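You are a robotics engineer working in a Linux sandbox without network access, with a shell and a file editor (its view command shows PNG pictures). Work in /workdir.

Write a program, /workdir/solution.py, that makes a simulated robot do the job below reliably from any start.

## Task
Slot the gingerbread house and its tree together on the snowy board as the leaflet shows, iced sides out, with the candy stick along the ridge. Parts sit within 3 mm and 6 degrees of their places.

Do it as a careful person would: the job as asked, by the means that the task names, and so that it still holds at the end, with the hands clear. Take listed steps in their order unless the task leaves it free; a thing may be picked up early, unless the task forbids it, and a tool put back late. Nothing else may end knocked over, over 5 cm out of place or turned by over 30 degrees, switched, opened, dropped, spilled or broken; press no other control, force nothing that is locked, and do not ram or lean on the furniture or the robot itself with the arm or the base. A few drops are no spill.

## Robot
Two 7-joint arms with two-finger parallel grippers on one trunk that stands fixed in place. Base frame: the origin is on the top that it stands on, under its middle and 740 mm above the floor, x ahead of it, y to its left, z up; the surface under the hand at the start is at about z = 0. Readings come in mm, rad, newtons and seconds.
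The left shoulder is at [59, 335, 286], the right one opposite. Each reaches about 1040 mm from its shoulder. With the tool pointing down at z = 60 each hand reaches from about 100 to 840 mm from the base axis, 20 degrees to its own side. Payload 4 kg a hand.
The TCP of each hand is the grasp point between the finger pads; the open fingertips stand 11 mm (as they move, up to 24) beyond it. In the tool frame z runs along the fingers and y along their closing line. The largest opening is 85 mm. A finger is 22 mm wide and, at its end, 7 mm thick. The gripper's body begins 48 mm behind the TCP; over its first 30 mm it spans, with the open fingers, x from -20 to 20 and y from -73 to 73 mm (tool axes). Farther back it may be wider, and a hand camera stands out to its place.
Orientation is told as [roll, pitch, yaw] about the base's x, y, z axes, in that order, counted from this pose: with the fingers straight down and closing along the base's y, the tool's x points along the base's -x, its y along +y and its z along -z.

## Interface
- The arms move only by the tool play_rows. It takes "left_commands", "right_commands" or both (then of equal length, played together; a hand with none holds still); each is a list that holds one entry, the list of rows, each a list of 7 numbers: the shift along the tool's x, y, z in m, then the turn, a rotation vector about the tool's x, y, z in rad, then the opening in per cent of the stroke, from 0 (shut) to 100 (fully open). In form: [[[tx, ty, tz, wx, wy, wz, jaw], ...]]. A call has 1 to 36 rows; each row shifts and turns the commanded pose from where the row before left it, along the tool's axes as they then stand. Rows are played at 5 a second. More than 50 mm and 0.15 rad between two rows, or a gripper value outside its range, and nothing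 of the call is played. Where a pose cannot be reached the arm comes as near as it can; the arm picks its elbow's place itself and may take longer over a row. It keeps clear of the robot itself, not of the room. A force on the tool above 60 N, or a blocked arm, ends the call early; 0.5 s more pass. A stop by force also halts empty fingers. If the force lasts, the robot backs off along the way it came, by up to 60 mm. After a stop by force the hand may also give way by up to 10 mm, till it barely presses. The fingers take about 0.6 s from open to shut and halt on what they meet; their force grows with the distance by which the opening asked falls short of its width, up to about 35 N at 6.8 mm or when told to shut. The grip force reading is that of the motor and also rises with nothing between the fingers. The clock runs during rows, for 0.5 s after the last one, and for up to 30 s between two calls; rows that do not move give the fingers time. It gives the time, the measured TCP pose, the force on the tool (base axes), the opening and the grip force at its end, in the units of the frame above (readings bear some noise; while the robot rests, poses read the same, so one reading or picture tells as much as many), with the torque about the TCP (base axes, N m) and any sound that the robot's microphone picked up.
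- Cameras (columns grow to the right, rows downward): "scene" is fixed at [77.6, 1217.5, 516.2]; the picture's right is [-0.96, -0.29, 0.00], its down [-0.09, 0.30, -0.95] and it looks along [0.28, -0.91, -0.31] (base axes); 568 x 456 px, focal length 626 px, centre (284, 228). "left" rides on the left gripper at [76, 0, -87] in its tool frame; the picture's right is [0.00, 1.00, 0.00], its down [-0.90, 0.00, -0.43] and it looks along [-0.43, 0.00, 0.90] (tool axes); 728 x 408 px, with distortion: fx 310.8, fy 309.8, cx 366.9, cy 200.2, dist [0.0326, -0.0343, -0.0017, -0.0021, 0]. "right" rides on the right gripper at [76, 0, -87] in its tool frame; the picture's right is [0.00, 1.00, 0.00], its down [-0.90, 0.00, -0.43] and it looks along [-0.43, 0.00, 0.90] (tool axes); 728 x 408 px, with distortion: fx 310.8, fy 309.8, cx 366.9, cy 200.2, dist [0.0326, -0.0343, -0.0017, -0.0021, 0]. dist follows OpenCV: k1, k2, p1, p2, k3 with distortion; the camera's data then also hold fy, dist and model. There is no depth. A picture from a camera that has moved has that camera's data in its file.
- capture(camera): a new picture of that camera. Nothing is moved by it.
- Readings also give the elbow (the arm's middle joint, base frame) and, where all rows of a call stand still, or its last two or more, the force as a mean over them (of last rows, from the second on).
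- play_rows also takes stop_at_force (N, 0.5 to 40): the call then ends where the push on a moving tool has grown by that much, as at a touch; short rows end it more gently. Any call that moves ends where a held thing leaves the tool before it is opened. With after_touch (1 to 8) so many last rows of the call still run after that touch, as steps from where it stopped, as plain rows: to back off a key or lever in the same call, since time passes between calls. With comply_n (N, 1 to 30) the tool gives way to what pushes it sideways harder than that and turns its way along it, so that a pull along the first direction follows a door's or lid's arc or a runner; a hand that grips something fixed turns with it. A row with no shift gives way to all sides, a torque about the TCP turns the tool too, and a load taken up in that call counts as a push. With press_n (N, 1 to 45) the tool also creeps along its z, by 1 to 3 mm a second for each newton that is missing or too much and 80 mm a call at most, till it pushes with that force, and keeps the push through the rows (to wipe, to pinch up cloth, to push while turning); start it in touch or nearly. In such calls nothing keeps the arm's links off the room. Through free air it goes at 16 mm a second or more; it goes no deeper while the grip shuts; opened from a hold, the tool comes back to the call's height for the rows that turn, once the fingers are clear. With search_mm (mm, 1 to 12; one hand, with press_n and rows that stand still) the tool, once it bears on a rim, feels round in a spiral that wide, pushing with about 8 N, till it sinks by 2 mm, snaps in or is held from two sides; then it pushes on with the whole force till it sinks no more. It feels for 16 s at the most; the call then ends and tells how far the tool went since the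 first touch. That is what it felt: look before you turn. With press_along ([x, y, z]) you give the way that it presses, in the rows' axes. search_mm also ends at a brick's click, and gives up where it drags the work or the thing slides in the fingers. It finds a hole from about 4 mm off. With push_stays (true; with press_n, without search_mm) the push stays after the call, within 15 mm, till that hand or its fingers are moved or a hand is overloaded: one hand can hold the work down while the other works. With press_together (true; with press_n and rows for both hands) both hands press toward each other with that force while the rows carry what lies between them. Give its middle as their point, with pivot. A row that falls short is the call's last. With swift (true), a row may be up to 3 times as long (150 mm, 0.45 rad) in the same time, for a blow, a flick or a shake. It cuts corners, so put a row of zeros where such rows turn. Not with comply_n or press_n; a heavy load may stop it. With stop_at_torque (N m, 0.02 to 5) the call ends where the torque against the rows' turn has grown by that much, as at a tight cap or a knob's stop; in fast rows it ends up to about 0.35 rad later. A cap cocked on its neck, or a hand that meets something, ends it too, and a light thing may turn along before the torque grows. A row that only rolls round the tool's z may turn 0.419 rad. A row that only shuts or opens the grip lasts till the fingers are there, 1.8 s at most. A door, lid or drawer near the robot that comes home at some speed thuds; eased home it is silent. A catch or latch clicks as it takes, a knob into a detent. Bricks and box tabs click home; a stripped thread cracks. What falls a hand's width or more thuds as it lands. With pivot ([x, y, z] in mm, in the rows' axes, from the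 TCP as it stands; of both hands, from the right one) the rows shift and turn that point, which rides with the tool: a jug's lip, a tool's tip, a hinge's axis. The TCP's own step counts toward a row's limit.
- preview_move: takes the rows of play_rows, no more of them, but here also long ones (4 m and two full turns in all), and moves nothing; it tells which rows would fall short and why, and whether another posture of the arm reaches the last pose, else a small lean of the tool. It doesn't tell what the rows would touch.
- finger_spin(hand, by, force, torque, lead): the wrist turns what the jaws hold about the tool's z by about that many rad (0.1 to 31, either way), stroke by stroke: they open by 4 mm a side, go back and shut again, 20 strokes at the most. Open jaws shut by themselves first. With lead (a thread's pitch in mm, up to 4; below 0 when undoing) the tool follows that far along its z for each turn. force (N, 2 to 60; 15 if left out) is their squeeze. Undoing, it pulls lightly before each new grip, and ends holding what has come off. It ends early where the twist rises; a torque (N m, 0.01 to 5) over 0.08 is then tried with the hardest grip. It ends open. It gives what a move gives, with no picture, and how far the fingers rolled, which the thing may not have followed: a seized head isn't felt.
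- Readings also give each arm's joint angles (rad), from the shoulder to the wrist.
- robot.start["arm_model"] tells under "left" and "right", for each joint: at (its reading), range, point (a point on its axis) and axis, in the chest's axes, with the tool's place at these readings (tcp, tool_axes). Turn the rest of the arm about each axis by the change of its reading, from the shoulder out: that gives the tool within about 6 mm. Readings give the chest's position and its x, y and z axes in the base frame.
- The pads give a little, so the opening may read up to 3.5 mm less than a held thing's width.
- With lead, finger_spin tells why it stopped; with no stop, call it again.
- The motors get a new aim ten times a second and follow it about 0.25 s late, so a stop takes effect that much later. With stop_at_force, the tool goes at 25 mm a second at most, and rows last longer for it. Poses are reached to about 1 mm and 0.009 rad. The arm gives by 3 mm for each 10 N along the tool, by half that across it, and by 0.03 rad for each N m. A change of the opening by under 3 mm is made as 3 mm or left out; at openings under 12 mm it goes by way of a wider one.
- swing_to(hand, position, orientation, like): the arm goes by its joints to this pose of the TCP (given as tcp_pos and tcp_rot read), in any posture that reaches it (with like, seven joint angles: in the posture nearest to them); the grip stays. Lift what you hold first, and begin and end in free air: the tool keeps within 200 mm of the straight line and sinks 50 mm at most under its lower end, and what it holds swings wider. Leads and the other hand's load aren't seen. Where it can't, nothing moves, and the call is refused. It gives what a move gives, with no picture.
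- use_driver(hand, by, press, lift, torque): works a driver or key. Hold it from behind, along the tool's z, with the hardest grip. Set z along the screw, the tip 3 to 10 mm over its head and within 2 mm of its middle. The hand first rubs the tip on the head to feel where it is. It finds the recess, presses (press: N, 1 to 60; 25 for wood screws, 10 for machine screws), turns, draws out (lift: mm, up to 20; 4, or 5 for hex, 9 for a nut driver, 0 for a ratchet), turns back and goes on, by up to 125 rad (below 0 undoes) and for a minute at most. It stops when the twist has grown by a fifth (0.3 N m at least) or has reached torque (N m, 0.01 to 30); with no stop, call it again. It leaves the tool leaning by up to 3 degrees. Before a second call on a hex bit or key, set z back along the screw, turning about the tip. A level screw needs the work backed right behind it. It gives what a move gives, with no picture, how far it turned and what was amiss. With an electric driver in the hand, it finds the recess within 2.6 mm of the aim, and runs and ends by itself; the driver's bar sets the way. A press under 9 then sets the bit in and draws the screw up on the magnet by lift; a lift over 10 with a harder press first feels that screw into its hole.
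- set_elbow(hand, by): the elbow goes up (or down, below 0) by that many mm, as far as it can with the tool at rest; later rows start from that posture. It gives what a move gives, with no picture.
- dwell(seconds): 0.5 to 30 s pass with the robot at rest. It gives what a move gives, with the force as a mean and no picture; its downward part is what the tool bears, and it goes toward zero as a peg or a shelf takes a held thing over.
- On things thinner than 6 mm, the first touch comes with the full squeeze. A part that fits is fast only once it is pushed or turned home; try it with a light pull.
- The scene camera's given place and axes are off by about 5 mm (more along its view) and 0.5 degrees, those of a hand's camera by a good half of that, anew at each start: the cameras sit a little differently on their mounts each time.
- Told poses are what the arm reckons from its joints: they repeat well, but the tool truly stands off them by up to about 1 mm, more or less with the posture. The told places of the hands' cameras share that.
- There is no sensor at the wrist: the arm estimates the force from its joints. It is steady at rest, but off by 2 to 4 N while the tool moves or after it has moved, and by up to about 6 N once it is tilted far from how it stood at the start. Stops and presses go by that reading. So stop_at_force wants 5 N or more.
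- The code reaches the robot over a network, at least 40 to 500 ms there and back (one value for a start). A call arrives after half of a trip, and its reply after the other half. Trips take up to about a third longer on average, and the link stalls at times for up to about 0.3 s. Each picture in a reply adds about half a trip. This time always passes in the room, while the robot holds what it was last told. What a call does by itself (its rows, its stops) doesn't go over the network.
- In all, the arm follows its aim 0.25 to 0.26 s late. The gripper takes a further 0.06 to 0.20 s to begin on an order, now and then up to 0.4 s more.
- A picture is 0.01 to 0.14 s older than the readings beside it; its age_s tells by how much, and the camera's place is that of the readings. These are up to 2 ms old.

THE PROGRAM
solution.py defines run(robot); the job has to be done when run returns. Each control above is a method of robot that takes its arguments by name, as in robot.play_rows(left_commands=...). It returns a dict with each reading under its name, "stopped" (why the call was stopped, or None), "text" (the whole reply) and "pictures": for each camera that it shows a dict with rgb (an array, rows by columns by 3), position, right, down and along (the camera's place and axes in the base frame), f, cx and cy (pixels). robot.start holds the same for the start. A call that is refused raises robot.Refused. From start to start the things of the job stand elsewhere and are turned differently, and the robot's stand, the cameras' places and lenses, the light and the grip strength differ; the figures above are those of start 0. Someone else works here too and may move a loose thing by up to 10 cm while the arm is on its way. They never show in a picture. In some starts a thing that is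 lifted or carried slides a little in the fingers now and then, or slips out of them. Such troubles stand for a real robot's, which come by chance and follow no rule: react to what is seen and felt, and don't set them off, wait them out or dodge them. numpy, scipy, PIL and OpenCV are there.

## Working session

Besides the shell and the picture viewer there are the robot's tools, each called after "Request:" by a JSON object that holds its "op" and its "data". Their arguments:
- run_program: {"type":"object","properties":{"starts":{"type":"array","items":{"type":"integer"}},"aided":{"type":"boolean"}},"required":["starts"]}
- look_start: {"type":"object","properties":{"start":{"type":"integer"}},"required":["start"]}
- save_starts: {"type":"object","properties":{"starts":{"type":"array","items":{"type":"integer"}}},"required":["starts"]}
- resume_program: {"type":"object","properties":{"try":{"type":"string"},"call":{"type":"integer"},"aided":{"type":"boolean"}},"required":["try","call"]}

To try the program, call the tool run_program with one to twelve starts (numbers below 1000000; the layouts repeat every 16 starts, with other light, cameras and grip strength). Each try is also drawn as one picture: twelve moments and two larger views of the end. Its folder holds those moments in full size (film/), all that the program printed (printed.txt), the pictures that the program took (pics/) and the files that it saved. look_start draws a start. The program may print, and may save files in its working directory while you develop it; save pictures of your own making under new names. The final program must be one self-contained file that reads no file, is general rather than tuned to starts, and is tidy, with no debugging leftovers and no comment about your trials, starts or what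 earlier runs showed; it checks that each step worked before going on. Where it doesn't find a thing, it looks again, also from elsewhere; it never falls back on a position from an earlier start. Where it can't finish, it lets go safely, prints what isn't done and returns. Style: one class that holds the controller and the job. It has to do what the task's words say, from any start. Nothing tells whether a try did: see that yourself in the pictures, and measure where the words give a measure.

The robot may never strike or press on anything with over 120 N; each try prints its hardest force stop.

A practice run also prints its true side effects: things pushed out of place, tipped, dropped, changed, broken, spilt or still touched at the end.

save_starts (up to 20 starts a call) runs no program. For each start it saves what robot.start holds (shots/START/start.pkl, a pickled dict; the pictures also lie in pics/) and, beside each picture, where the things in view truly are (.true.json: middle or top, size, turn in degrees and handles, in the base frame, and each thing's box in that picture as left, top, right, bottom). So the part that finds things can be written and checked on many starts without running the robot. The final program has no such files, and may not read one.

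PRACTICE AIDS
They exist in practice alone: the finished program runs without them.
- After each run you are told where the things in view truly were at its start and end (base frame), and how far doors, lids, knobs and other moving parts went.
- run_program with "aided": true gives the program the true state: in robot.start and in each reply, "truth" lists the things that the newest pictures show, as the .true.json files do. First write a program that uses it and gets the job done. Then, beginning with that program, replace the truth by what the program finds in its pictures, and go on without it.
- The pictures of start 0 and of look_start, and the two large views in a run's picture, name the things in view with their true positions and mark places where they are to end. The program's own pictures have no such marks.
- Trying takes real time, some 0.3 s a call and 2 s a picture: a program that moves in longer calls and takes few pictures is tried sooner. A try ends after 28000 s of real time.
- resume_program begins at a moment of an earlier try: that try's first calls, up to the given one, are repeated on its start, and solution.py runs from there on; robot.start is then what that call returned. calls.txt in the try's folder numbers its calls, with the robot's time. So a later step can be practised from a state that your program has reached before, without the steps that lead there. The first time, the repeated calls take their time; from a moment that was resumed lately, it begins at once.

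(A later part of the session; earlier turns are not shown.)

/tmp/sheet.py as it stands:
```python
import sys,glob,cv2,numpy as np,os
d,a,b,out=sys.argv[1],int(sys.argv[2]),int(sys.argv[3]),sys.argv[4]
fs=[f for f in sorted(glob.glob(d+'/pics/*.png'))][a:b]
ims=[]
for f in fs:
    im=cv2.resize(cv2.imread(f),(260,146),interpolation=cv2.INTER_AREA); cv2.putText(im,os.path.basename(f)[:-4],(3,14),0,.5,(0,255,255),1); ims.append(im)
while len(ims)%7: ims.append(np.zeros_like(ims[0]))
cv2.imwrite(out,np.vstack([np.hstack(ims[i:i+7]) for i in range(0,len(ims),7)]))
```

View /tmp/v3.png

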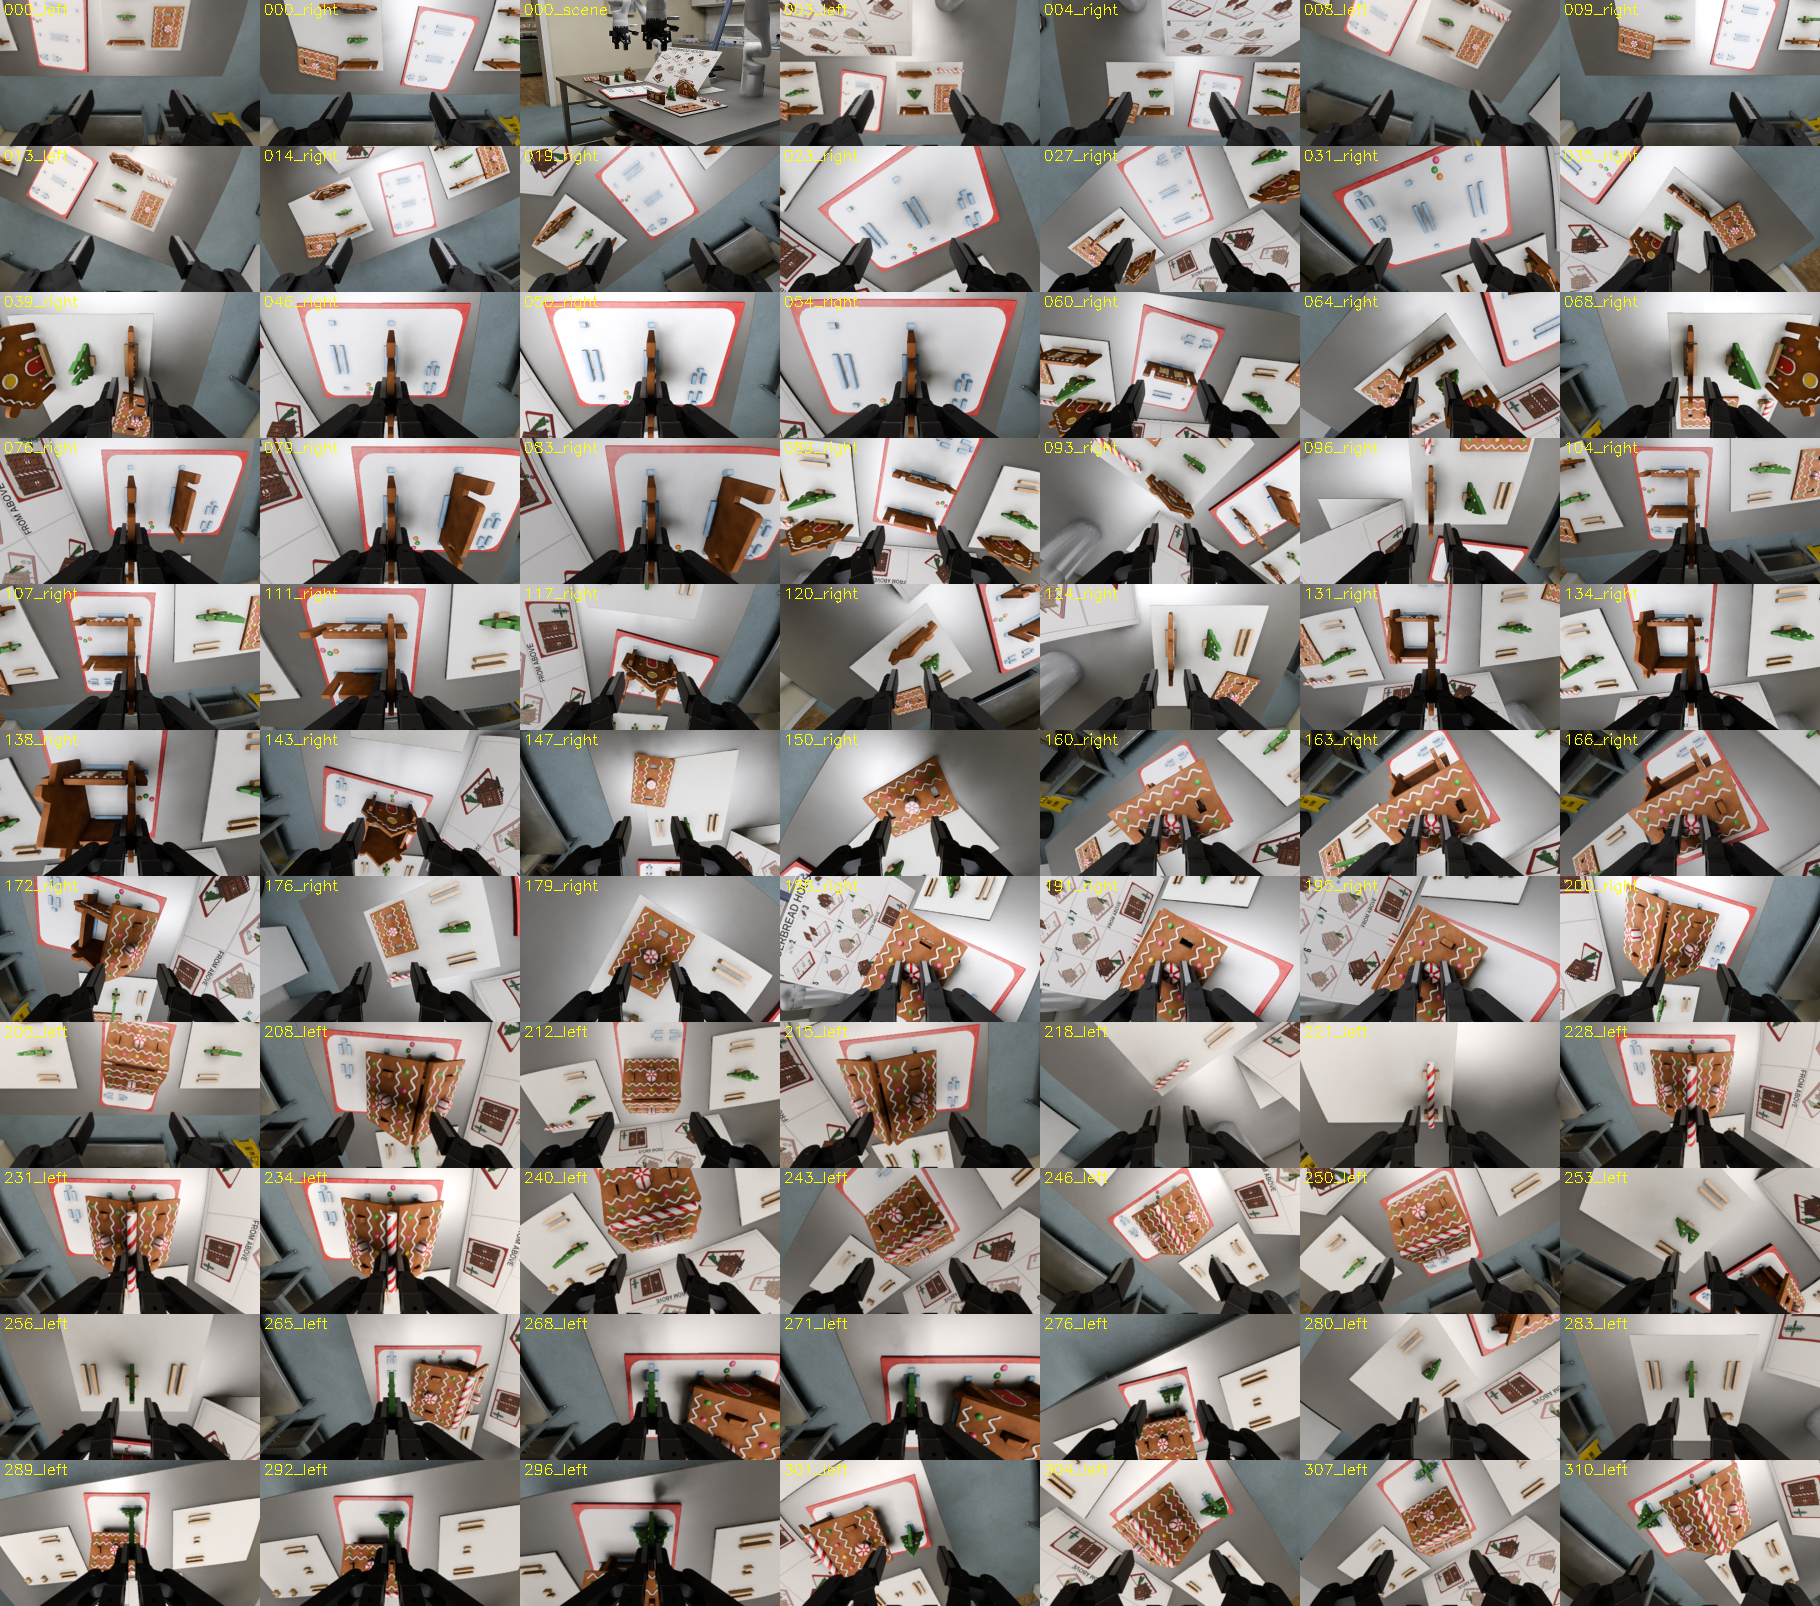

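View /tmp/v4.png

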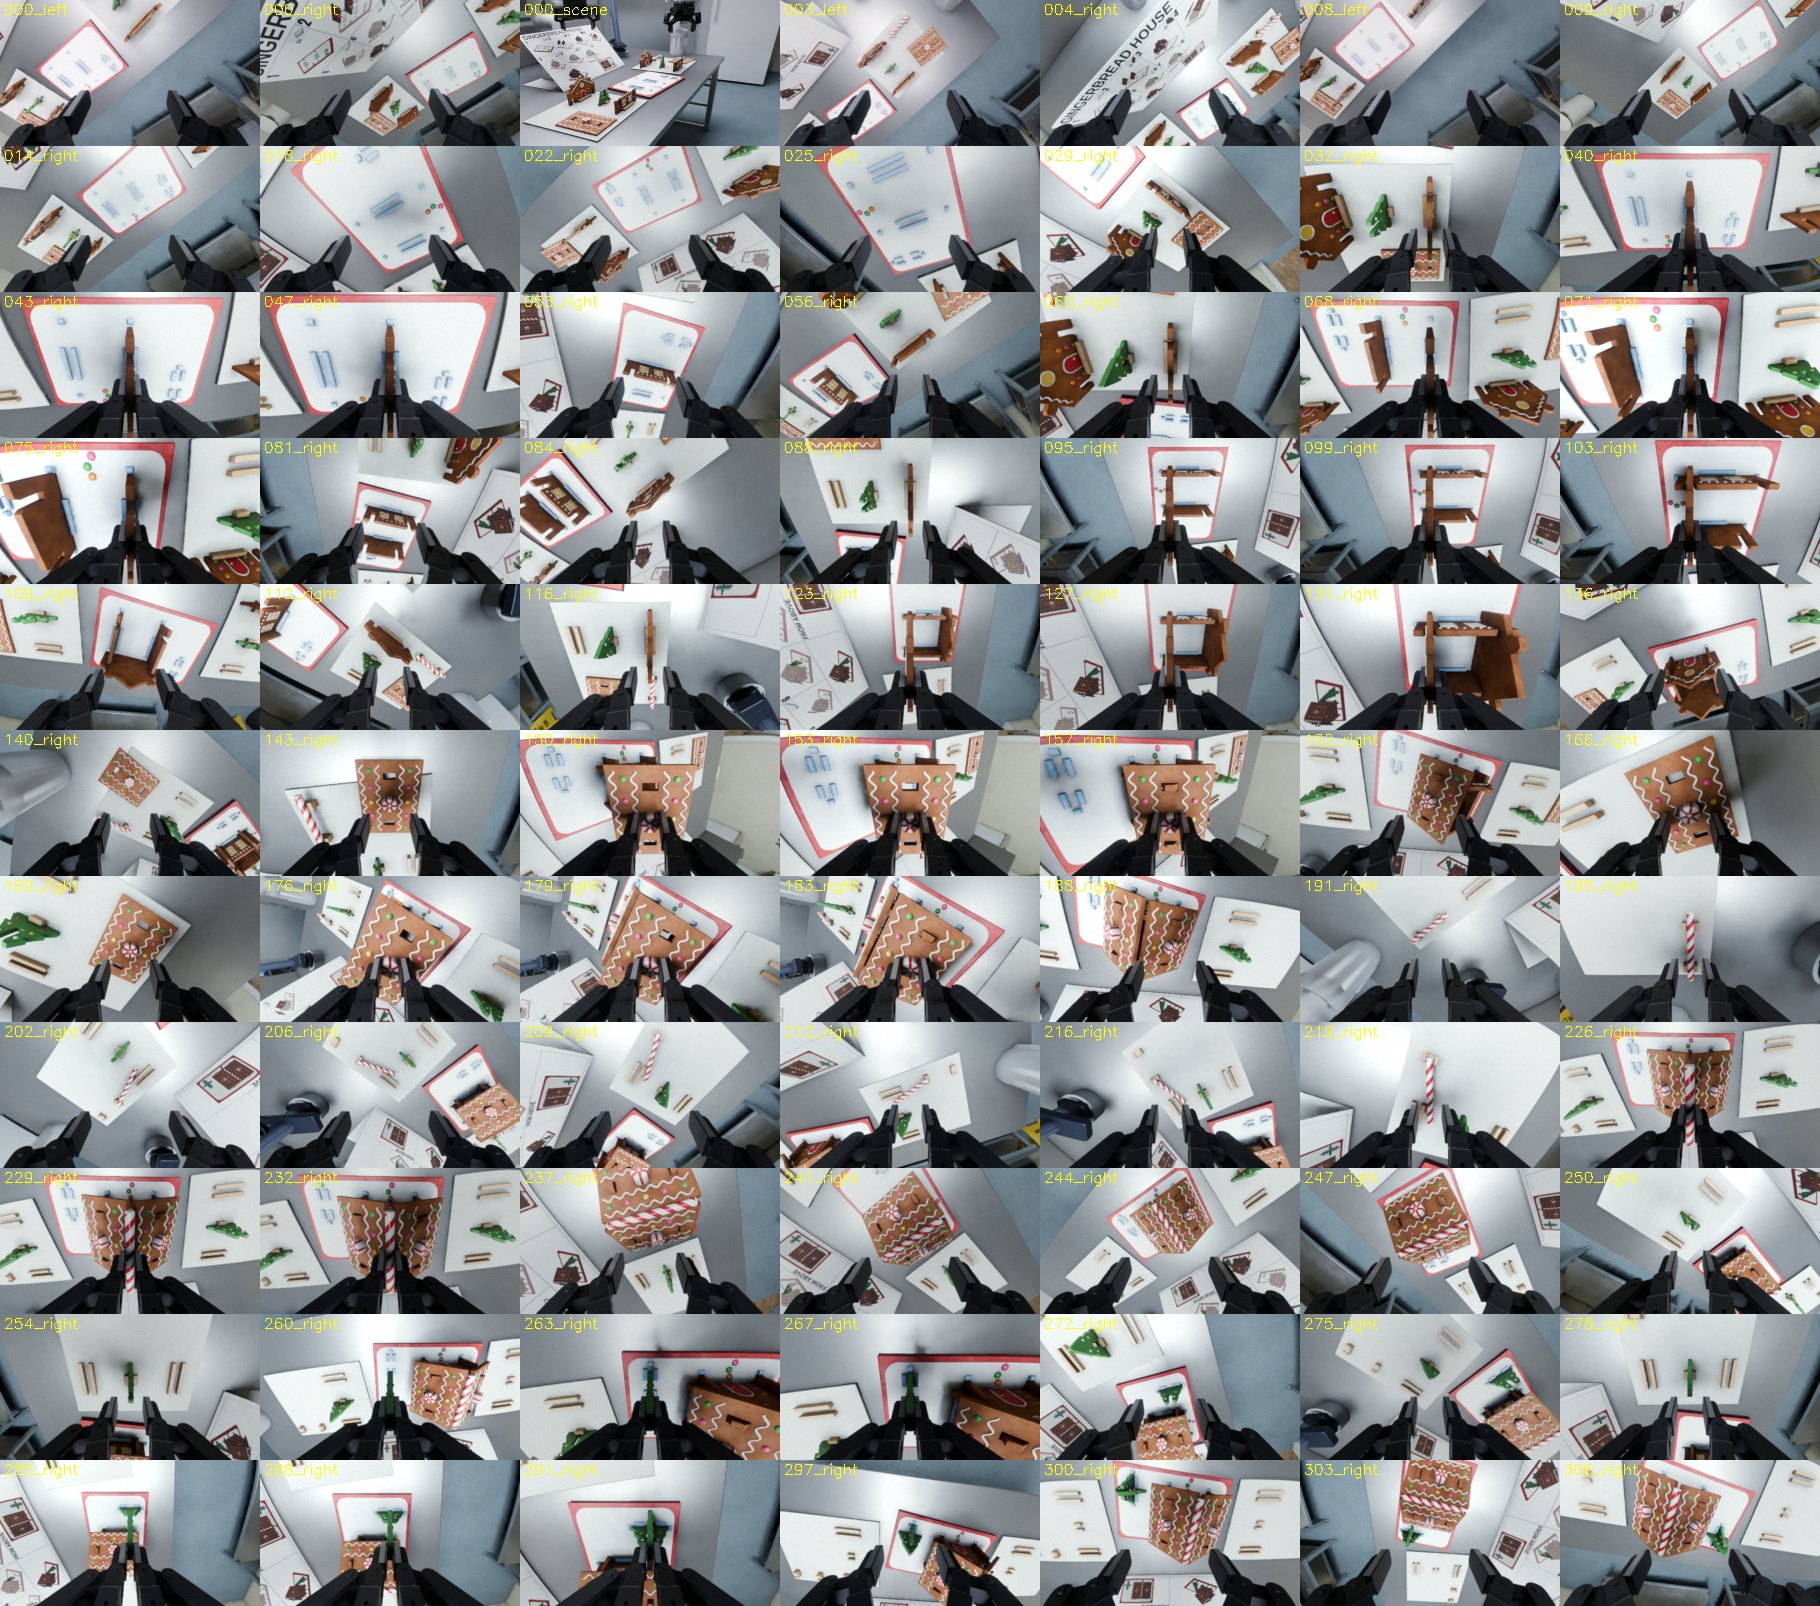

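View /tmp/s57.png

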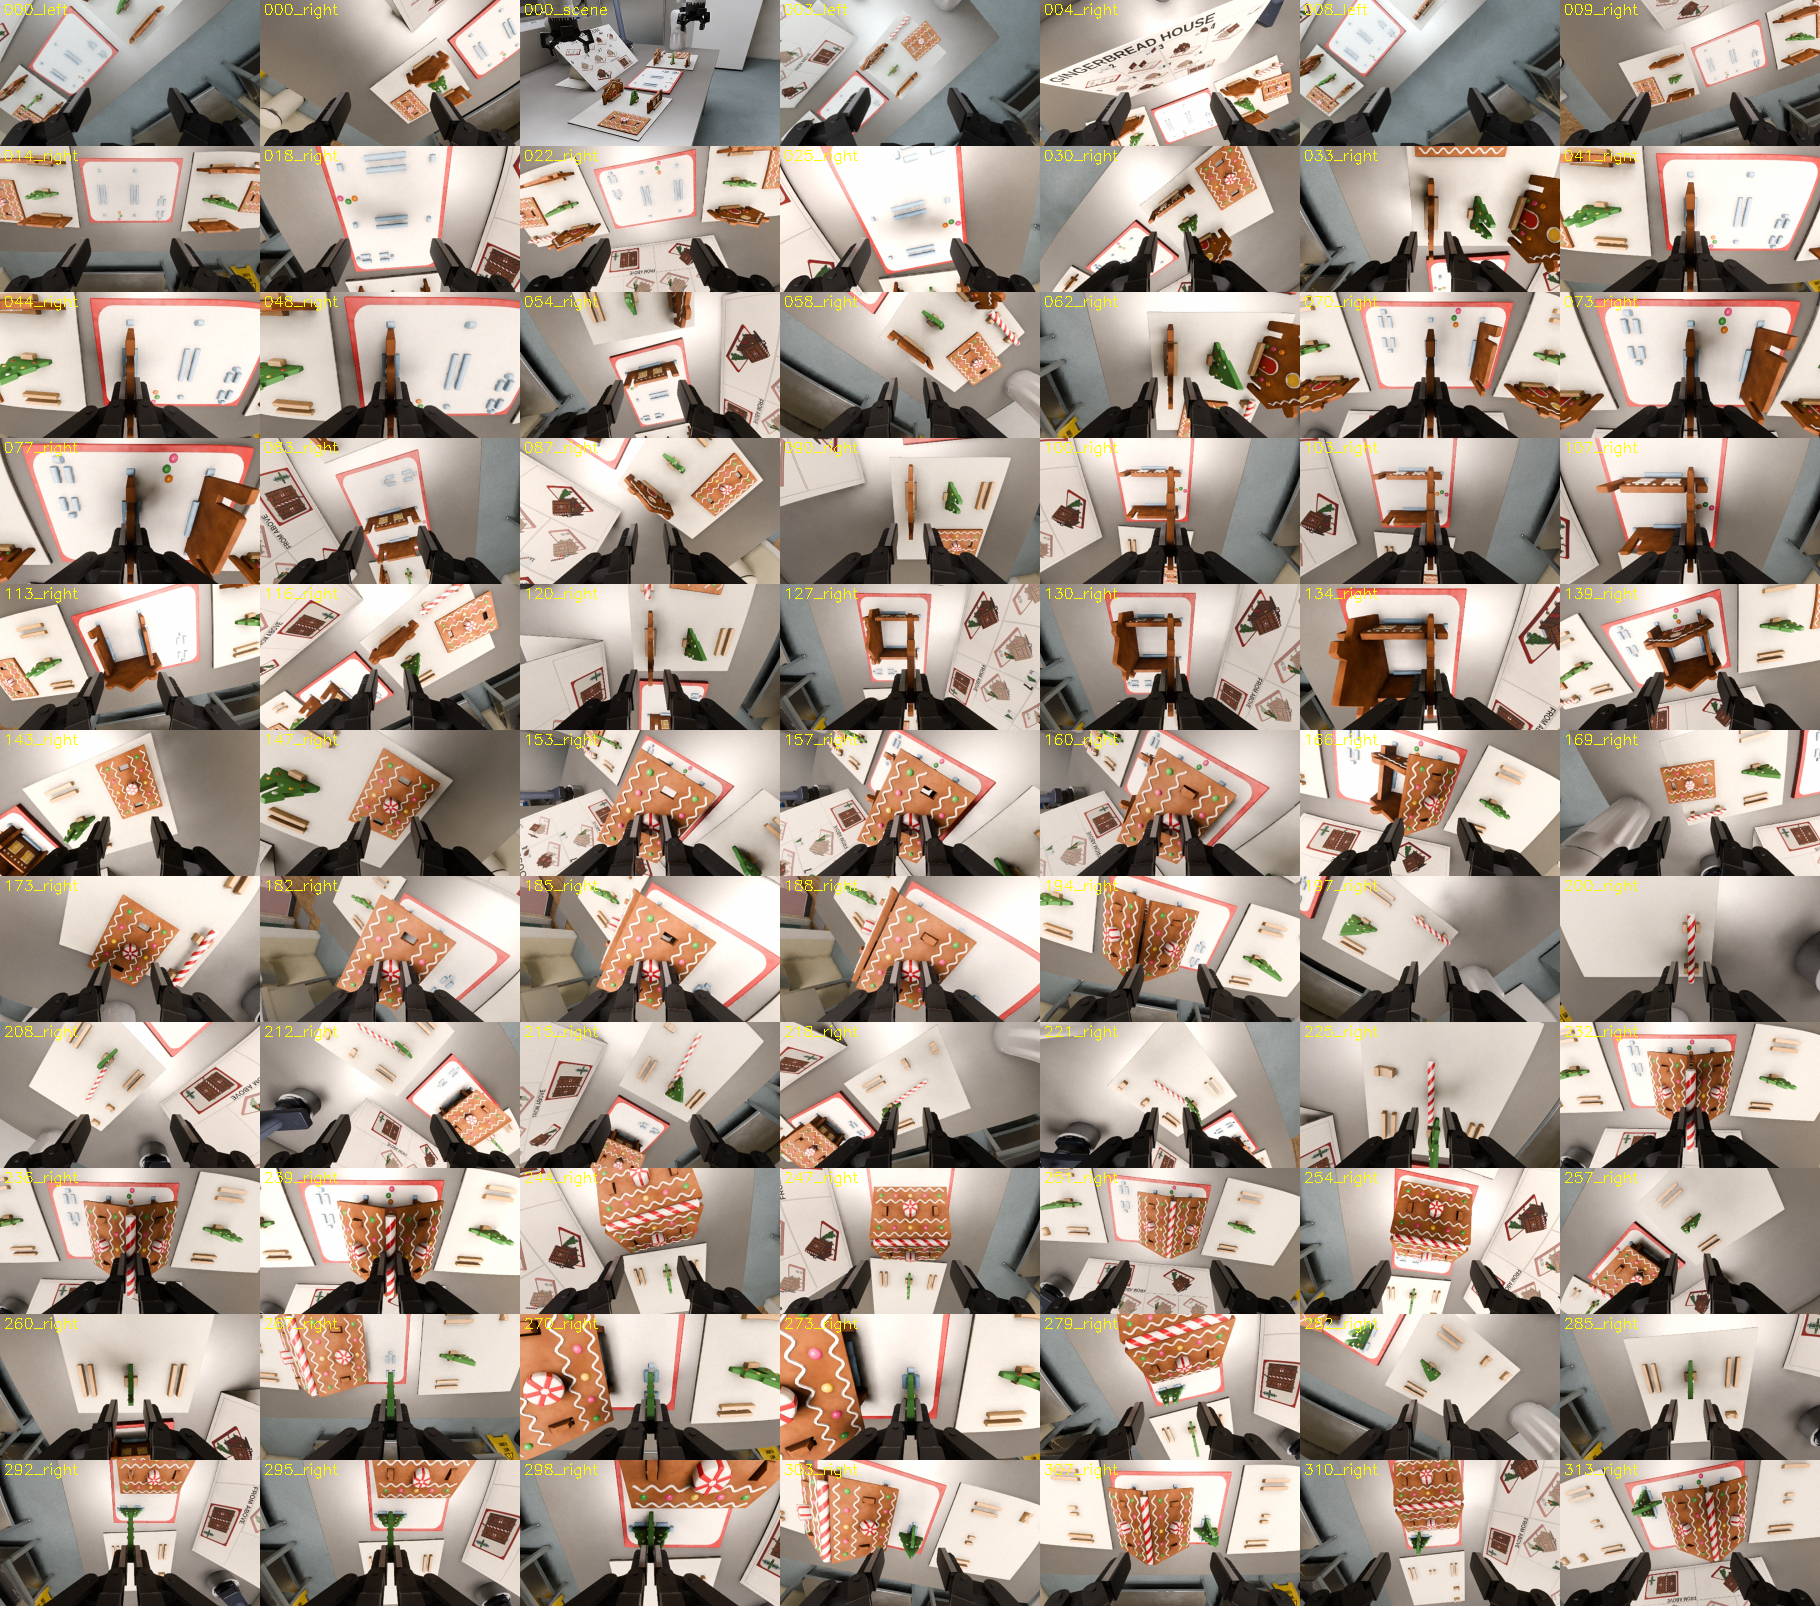

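```bash
cd /workdir && for d in runs/034_start55 runs/035_start57; do echo == $d; awk '{printf "%s %s %s | ", $1,$2,substr($4,1,5); if ($4=="capture") print ""}' $d/calls.txt | sed -n 50,58p; ls $d/pics/*.png | xargs -n1 basename | cat -n | sed -n 52,60p | tr '\n' ' '; echo; done; sed -n 1,75p src/e_class.py
```

```text
== runs/034_start55
179 257.9 play_ | 180 259.1 dwell | 181 259.2 captu | 
182 262.5 play_ | 183 263.6 dwell | 184 263.7 captu | 
185 265.9 play_ | 186 267.0 dwell | 187 267.1 captu | 
188 269.6 play_ | 189 271.1 play_ | 190 272.3 play_ | 191 276.1 play_ | 192 277.2 dwell | 193 277.4 captu | 
194 278.3 play_ | 195 279.4 dwell | 196 279.6 captu | 
197 281.7 play_ | 198 282.8 dwell | 199 282.9 captu | 
200 284.6 play_ | 201 286.3 play_ | 202 288.7 play_ | 203 289.8 dwell | 204 289.9 captu | 
205 291.4 play_ | 206 292.5 dwell | 207 292.6 captu | 
208 295.5 play_ | 209 296.7 dwell | 210 296.8 captu | 
    52	209_right.png     53	212_right.png     54	216_right.png     55	219_right.png     56	226_right.png     57	229_right.png     58	232_right.png     59	237_right.png     60	241_right.png 
== runs/035_start57
183 312.2 play_ | 184 313.6 dwell | 185 314.0 captu | 
186 317.7 play_ | 187 319.0 dwell | 188 319.3 captu | 
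189 321.7 play_ | 190 323.0 dwell | 191 323.4 captu | 
192 326.5 play_ | 193 328.2 play_ | 194 329.5 dwell | 195 331.1 play_ | 196 335.0 play_ | 197 336.3 dwell | 198 336.6 captu | 
199 337.9 play_ | 200 339.4 dwell | 201 339.7 captu | 
202 342.4 play_ | 203 343.7 dwell | 204 344.0 captu | 
205 345.7 play_ | 206 348.1 play_ | 207 350.9 play_ | 208 352.3 dwell | 209 352.6 captu | 
210 354.2 play_ | 211 355.6 dwell | 212 355.9 captu | 
213 359.1 play_ | 214 360.5 dwell | 215 360.8 captu | 
    52	215_right.png     53	218_right.png     54	221_right.png     55	225_right.png     56	232_right.png     57	236_right.png     58	239_right.png     59	244_right.png     60	247_right.png 


# ---------------------------------------------------------------------------------- grips and pushes

GRIP_HEIGHT = {"wall": 52, "gable": 94, "short tree": 56, "tall tree": 90.5}     # of the TCP
OPENING = {"roof": 46.0, "candy": 28.0, **dict.fromkeys(PLATES, 30.0)}   # on the way to a part
WIDTH = {"roof": 21.4, "candy": 9.0, **dict.fromkeys(PLATES, THICK)}     # in the fingers
OFF_MIDDLE = {"candy": (-32, -16, 16, 32), "wall": (-22, 22)}            # where else they may be held
TREE_PINCHES = [(0, 5, 60.0, 0), (0, -1, 60.0, 8), (0, 10.5, 60.0, 8), (0, 32, 49.2, 25)]
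PINCHES = {"wall": [(x, 30, 60.0, abs(x)) for x in (-22, 22, -42, 42)],  # on a flat plate: x, z, width and cost
           "gable": [(0, 19.5, 81.4, 0)], "short tree": TREE_PINCHES, "tall tree": TREE_PINCHES}
STEP = 5.0                                   # by which the pushing of a plate is thought through


def has_fallen(part):
    return part.spread is not AS_IT_CAME


def lies_flat(part):
    return part.kind in PLATES and abs(part.pose[2, 1]) > 0.5


def make_grip(kind, pose, cost):
    """A way to hold a part: the tool's pose in the part's frame, and a cost for being awkward.

    Its lead holds the poses on the way in, where the fingers cannot come straight.
    """
    return Record(pose=pose, cost=cost, width=WIDTH[kind], opening=OPENING[kind], lead=[])


def knob_grip(heading, lean):
    """A hold on a roof's knob with as much of it on the pads as can be, so that the roof hangs firm."""
    corner = apply(DOWN @ turn(Y * lean), np.array([-11 * np.sign(lean), 0, TIP]))
    grip = shift(3 * np.sign(lean) - corner[0], 0, THICK + 1.3 - corner[2]) @ DOWN @ turn(Y * lean)
    return make_grip("roof", turn(Z * heading) @ grip, 20 * abs(lean) + (1 + 10 * abs(lean)) * abs(np.cos(heading)))


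def standard_grips(kind):
    """Holds from above: on a roof's knob, across the candy stick, or on the faces of a plate."""
    if kind == "roof":
        return [knob_grip(heading * DEG, lean * DEG)
                for heading in range(0, 360, 30) for lean in (0, -18, 18, -28, 28)]
    grips = []
    for heading in (0, np.pi):
        for lean in (0, -20 * DEG, 20 * DEG):
            if kind == "candy":
                holds = [(5 * abs(lean), TIP - under, cost) for under, cost in [(5.5, 0), (3, 10), (1, 60)]]
            else:
                holds = [(GRIP_HEIGHT[kind] - 12 + 10 * abs(lean), 12, 0)]
            for point, depth, cost in holds:
                pose = shift(z=point) @ turn(Z * heading) @ DOWN @ turn(Y * lean) @ shift(z=-depth)
                grips.append(make_grip(kind, pose, cost + abs(lean) * 40))
    return grips


def face_grips(part):
    """The standard grips; for a fallen part also narrower ones, and those off its middle."""
    grips = standard_grips(part.kind)
    if has_fallen(part):
        grips += [altered(grip, pose=shift(x) @ grip.pose, cost=grip.cost + abs(x) / 2)
                  for grip in grips for x in OFF_MIDDLE.get(part.kind, ())]
        grips += [altered(grip, opening=grip.width + 9, cost=grip.cost + 8) for grip in grips]
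    return grips


def edge_grips(plate):
    """Holds on two edges of a plate that lies flat; a gable is held by its slots."""
    face, grips = turn(Z * np.pi * (plate.pose[2, 1] > 0)), []
    for (x, z, width, cost), way, under in product(PINCHES[plate.kind], (1, -1), (2.5, 1)):
        heading = way * np.pi / 2 + np.pi / 2 * (plate.kind == "wall")
        pose = face @ shift(x, 0, z) @ UPRIGHT @ turn(Z * heading) @ DOWN @ shift(z=under - fingertip(width))
        grip = Record(pose=pose, cost=cost + 20 * (2.5 - under), width=width, opening=width + 14, lead=[])
        if plate.kind == "gable":
            grips += [altered(grip, opening=width + 1.9, cost=grip.cost + lean / 2,
                              lead=into_slots(np.sign(pose[2, 0]), fingertip(width), lean * DEG)) for lean in (0, 25)]
```

```bash
cd /workdir && cat > /tmp/sheet2.py <<'E'
import sys,glob,cv2,numpy as np,os
rows=[]
for d in sys.argv[2:]:
    fs=sorted(glob.glob(d+'/pics/*.png'))[-30:-14]
    ims=[]
    for f in fs:
        im=cv2.resize(cv2.imread(f),(230,129),interpolation=cv2.INTER_AREA); cv2.putText(im,d[-2:]+':'+os.path.basename(f)[:5],(3,14),0,.5,(0,0,255),2); ims.append(im)
    rows+= [np.hstack(ims[:8]),np.hstack(ims[8:])]
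cv2.imwrite(sys.argv[1],np.vstack(rows))
E
python3 /tmp/sheet2.py /tmp/c1.png runs/034_start4[6-9] runs/034_start5[12]; python3 /tmp/sheet.py runs/035_start58 0 200 /tmp/s58.png;  python3 /tmp/sheet.py runs/035_start61 0 200 /tmp/s61.png; python3 /tmp/sheet2.py /tmp/c2.png runs/035_start58 runs/035_start6[01]
```

```text
(no output)
```

View /tmp/c1.png

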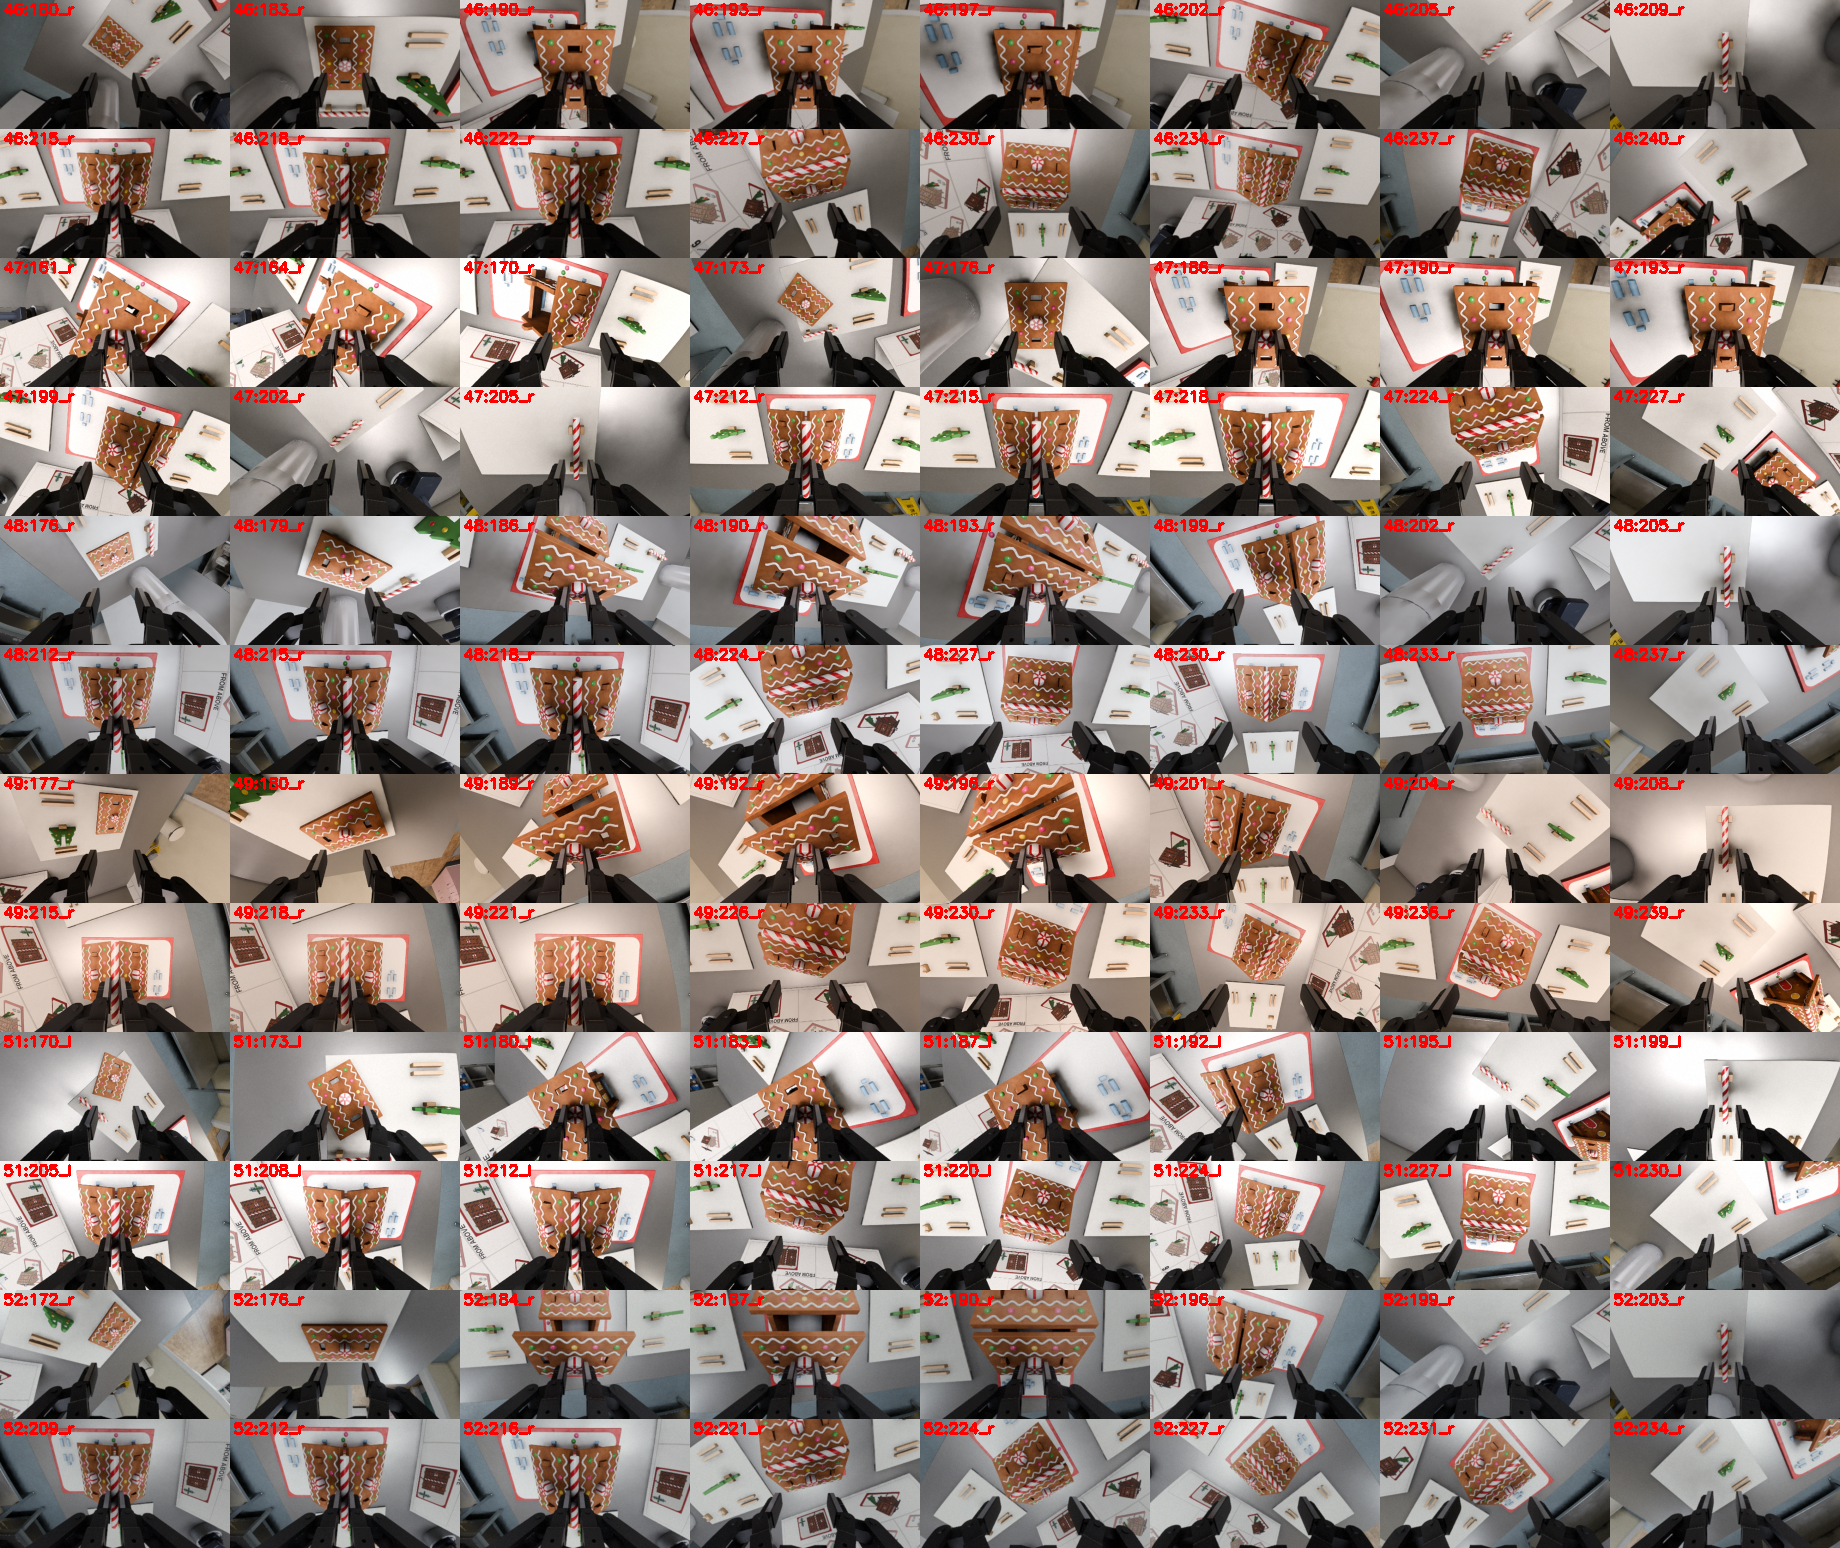

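View /tmp/c2.png

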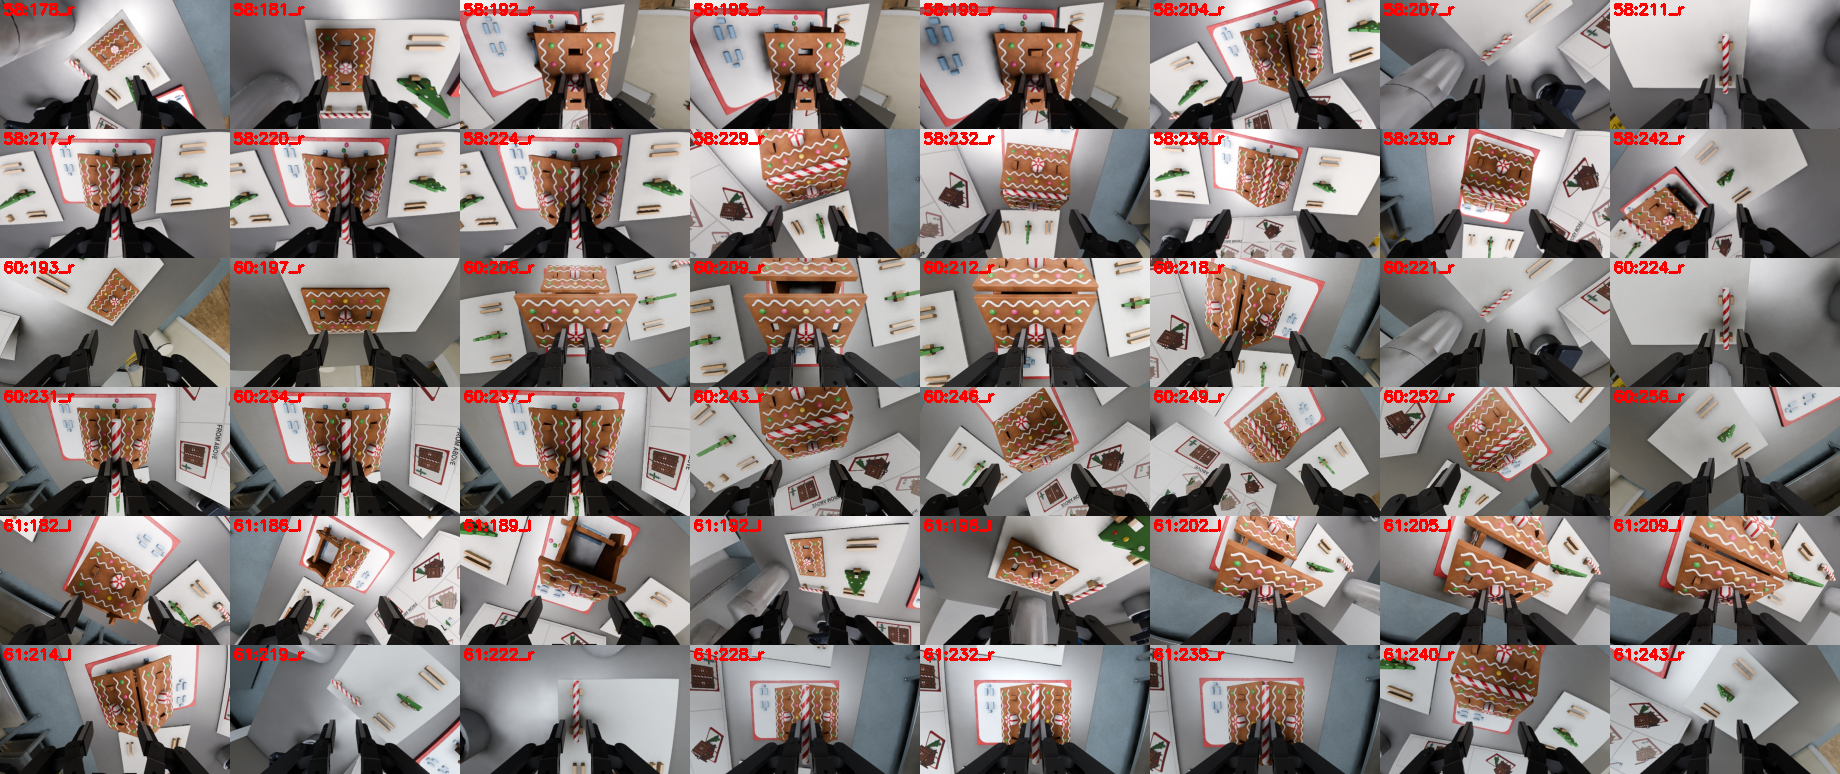

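```bash
cd /workdir && for d in runs/034_start55 runs/035_start57; do echo == $d; awk '{printf "%s %s %s | ", $1,$2,substr($4,1,5); if ($4=="capture") print ""}' $d/calls.txt | sed -n 45,48p; done; grep -n "SQUEEZES" src/*.py; sed -n 317,341p src/f_job.py; grep -n "def travel" -A42 src/e_class.py; grep -n "def rows" -A22 src/e_class.py; ls -d runs/*start44*; cat > solution.py <<'E'
def run(robot):
    print(robot.start['stopped'])
    print('\n'.join(l for l in robot.start['text'].split('\n') if not l.startswith(('left', 'chest'))))
E
```

```text
== runs/034_start55
160 232.1 play_ | 161 233.2 dwell | 162 233.4 captu | 
163 235.6 play_ | 164 236.7 dwell | 165 236.8 captu | 
166 239.2 play_ | 167 240.8 play_ | 168 242.0 play_ | 169 243.4 play_ | 170 244.7 play_ | 171 245.9 dwell | 172 246.0 captu | 
173 248.9 play_ | 174 250.0 dwell | 175 250.1 captu | 
== runs/035_start57
164 281.6 play_ | 165 283.0 dwell | 166 283.3 captu | 
167 285.8 play_ | 168 287.1 dwell | 169 287.4 captu | 
170 290.1 play_ | 171 292.3 play_ | 172 293.9 play_ | 173 295.5 play_ | 174 297.3 play_ | 175 298.7 dwell | 176 299.0 captu | 
177 302.2 play_ | 178 303.5 dwell | 179 303.9 captu | 
src/e_class.py:143:SQUEEZES = [(0.8, 2.0), (0.9, 2.0), (0.95, 1.6),         # mm under a part's width, and the force that will do
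src/f_job.py:231:        for under, enough in SQUEEZES:
    def look_at_load(self, hand):
        """New views, with the held part measured in them; none if the part is gone."""
        part, views = self.held, self.look(hand)
        tool, tries = self.tool(hand), []
        for slide in (0,) if part.kind in PLATES else (0, 4, 8):
            tries.append(Record(kind=part.kind, pose=shift(z=-slide) @ tool @ part.as_taken))
            fit(views, tries[-1], IN_HAND[part.kind])
            tries[-1].support -= slide / 200
        best = max(tries, key=lambda one: one.support)
        part.support = best.support
        if best.support > 0.3:
            if part.kind == "candy":
                read_ends(views, best)
            part.in_hand = inverse(tool) @ best.pose
        part.pose = tool @ part.in_hand
        return views if best.support > 0.6 or self.holds(hand) else []

    def home(self, plan):
        return self.nominal(plan.part.kind, plan.place) @ plan.way

    def draw_out(self, hand):
        """Lifts the held part a little, straight out of where it stands."""
        way = self.held.pose[:3, 2] if self.held.pose[2, 2] > 0.7 else Z
        self.play({hand: [(shift(*way * 22) @ self.aim[hand], None, 11)]})

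332:    def travel(self, hand, goal, opening=None):
333-        """Moves through free air, if need be by way of another posture; tells whether the hand got there."""
334-        for last_try in (False, True):
335-            steps = self.route(hand, goal, OVER_ALL * (hand in self.parked))
336-            self.parked.discard(hand)
337-            steps[0] = (steps[0][0], opening, steps[0][2])
338-            if self.play({hand: steps}) or not self.now["stopped"] and self.play({hand: [(goal, None, ROW_SHIFT)]}):
339-                return True
340-            margins = self.arms[hand].limits[:, 1] - abs(self.joints(hand))
341-            if last_try or self.now["stopped"] or margins[::2].min() > 0.1:
342-                return False
343-            self.unwind(hand, goal)
344-
345-    def parking(self, hand):
346-        """The steps to the hand's place of rest, where it keeps its heading relative to the arm."""
347-        shoulder, here = self.arms[hand].shoulder, tool_coordinates(self.aim[hand])
348-        bearings = [np.arctan2(*(np.array(spot[:2]) - shoulder[:2])[::-1]) for spot in (here, PARKED[hand])]
349-        heading = here[5] + wrap(bearings[1] - bearings[0])
350-        return self.route(hand, tool_poses(np.r_[PARKED[hand], 0, 0, heading]), height=OVER_ALL)
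351-
352-    def make_way_for(self, hand):
353-        """Parks the other hand."""
354-        other = OTHER[hand]
355-        if other not in self.parked:
356-            self.play({other: self.parking(other)})
357-            self.parked.add(other)
358-
359-    def is_wound_up(self, hand, goal):
360-        """Whether the arm would reach a pose badly from the posture that it is in."""
361-        here, joints = tool_coordinates(self.aim[hand]), self.joints(hand)
362-        direct = np.array([[here, self.windings(here, tool_coordinates(goal))[0]]])
363-        return self.rehearse(hand, direct, [10])[0] >= 14 or (joints[1] <= 0 and abs(joints[0]) >= 1.5)
364-
365-    def unwind(self, hand, goal):
366-        """Swings the arm, high up, into an easy posture over a pose."""
367-        arm, here = self.arms[hand], tool_coordinates(self.aim[hand])
368-        top = min(OVER_ALL + 60, self.ceiling(hand, self.aim[hand]))
369-        self.play({hand: [(at_height(self.aim[hand], max(top, here[2])), None, ROW_SHIFT)]})
370-        goal = self.within_reach(hand, at_height(goal, OVER_ALL + 60))
371-        seeds = np.array([(base, 0.3, 0, 1.6, 0, 1.3, roll) for base in (-2, -1, 0, 1, 2) for roll in (-2, 0, 2)])
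372-        goals = np.tile(goal, (len(seeds), 1, 1))
373-        joints, miss, points = follow(arm, seeds, goals, 30)
374-        cost = self.strain(hand, joints, points, goals) + 5000 * miss + 10 * abs(joints[:, 2])
191:    def rows(self, hand, steps):
192-        """Rows from the hand's aim through steps of (pose, opening or None, longest shift)."""
193-        rows = []
194-        for goal, opening, stride in steps:
195-            if opening is not None:
196-                self.jaw[hand] = min(100.0, opening / 0.85)
197-            start, whole = self.aim[hand], difference(self.aim[hand], goal)
198-            count = int(np.ceil(max(norm(whole[:3]) / stride, norm(whole[3:]) / ROW_TURN, 0.5)))
199-            for k in range(1, count + 1):
200-                pose = start @ offset(whole * k / count)
201-                row = difference(self.aim[hand], pose) * np.repeat([0.001, 1], 3)
202-                rows.append((np.round(row, 7).tolist() + [self.jaw[hand]], pose))
203-                self.aim[hand] = pose
204-        return rows
205-
206-    def play(self, steps, **options):
207-        """Plays the steps of one or both hands, and tells whether they ran to their end."""
208-        rows = {hand: self.rows(hand, steps[hand]) for hand in steps}
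209-        length = max(map(len, rows.values()))
210-        for hand, own in rows.items():
211-            own += [([0.0] * 6 + [self.jaw[hand]], self.aim[hand])] * (length - len(own))
212-        for first in range(0, length, 36):
213-            commands = {hand + "_commands": [[row for row, _ in own[first:first + 36]]]
runs/027_start44
```

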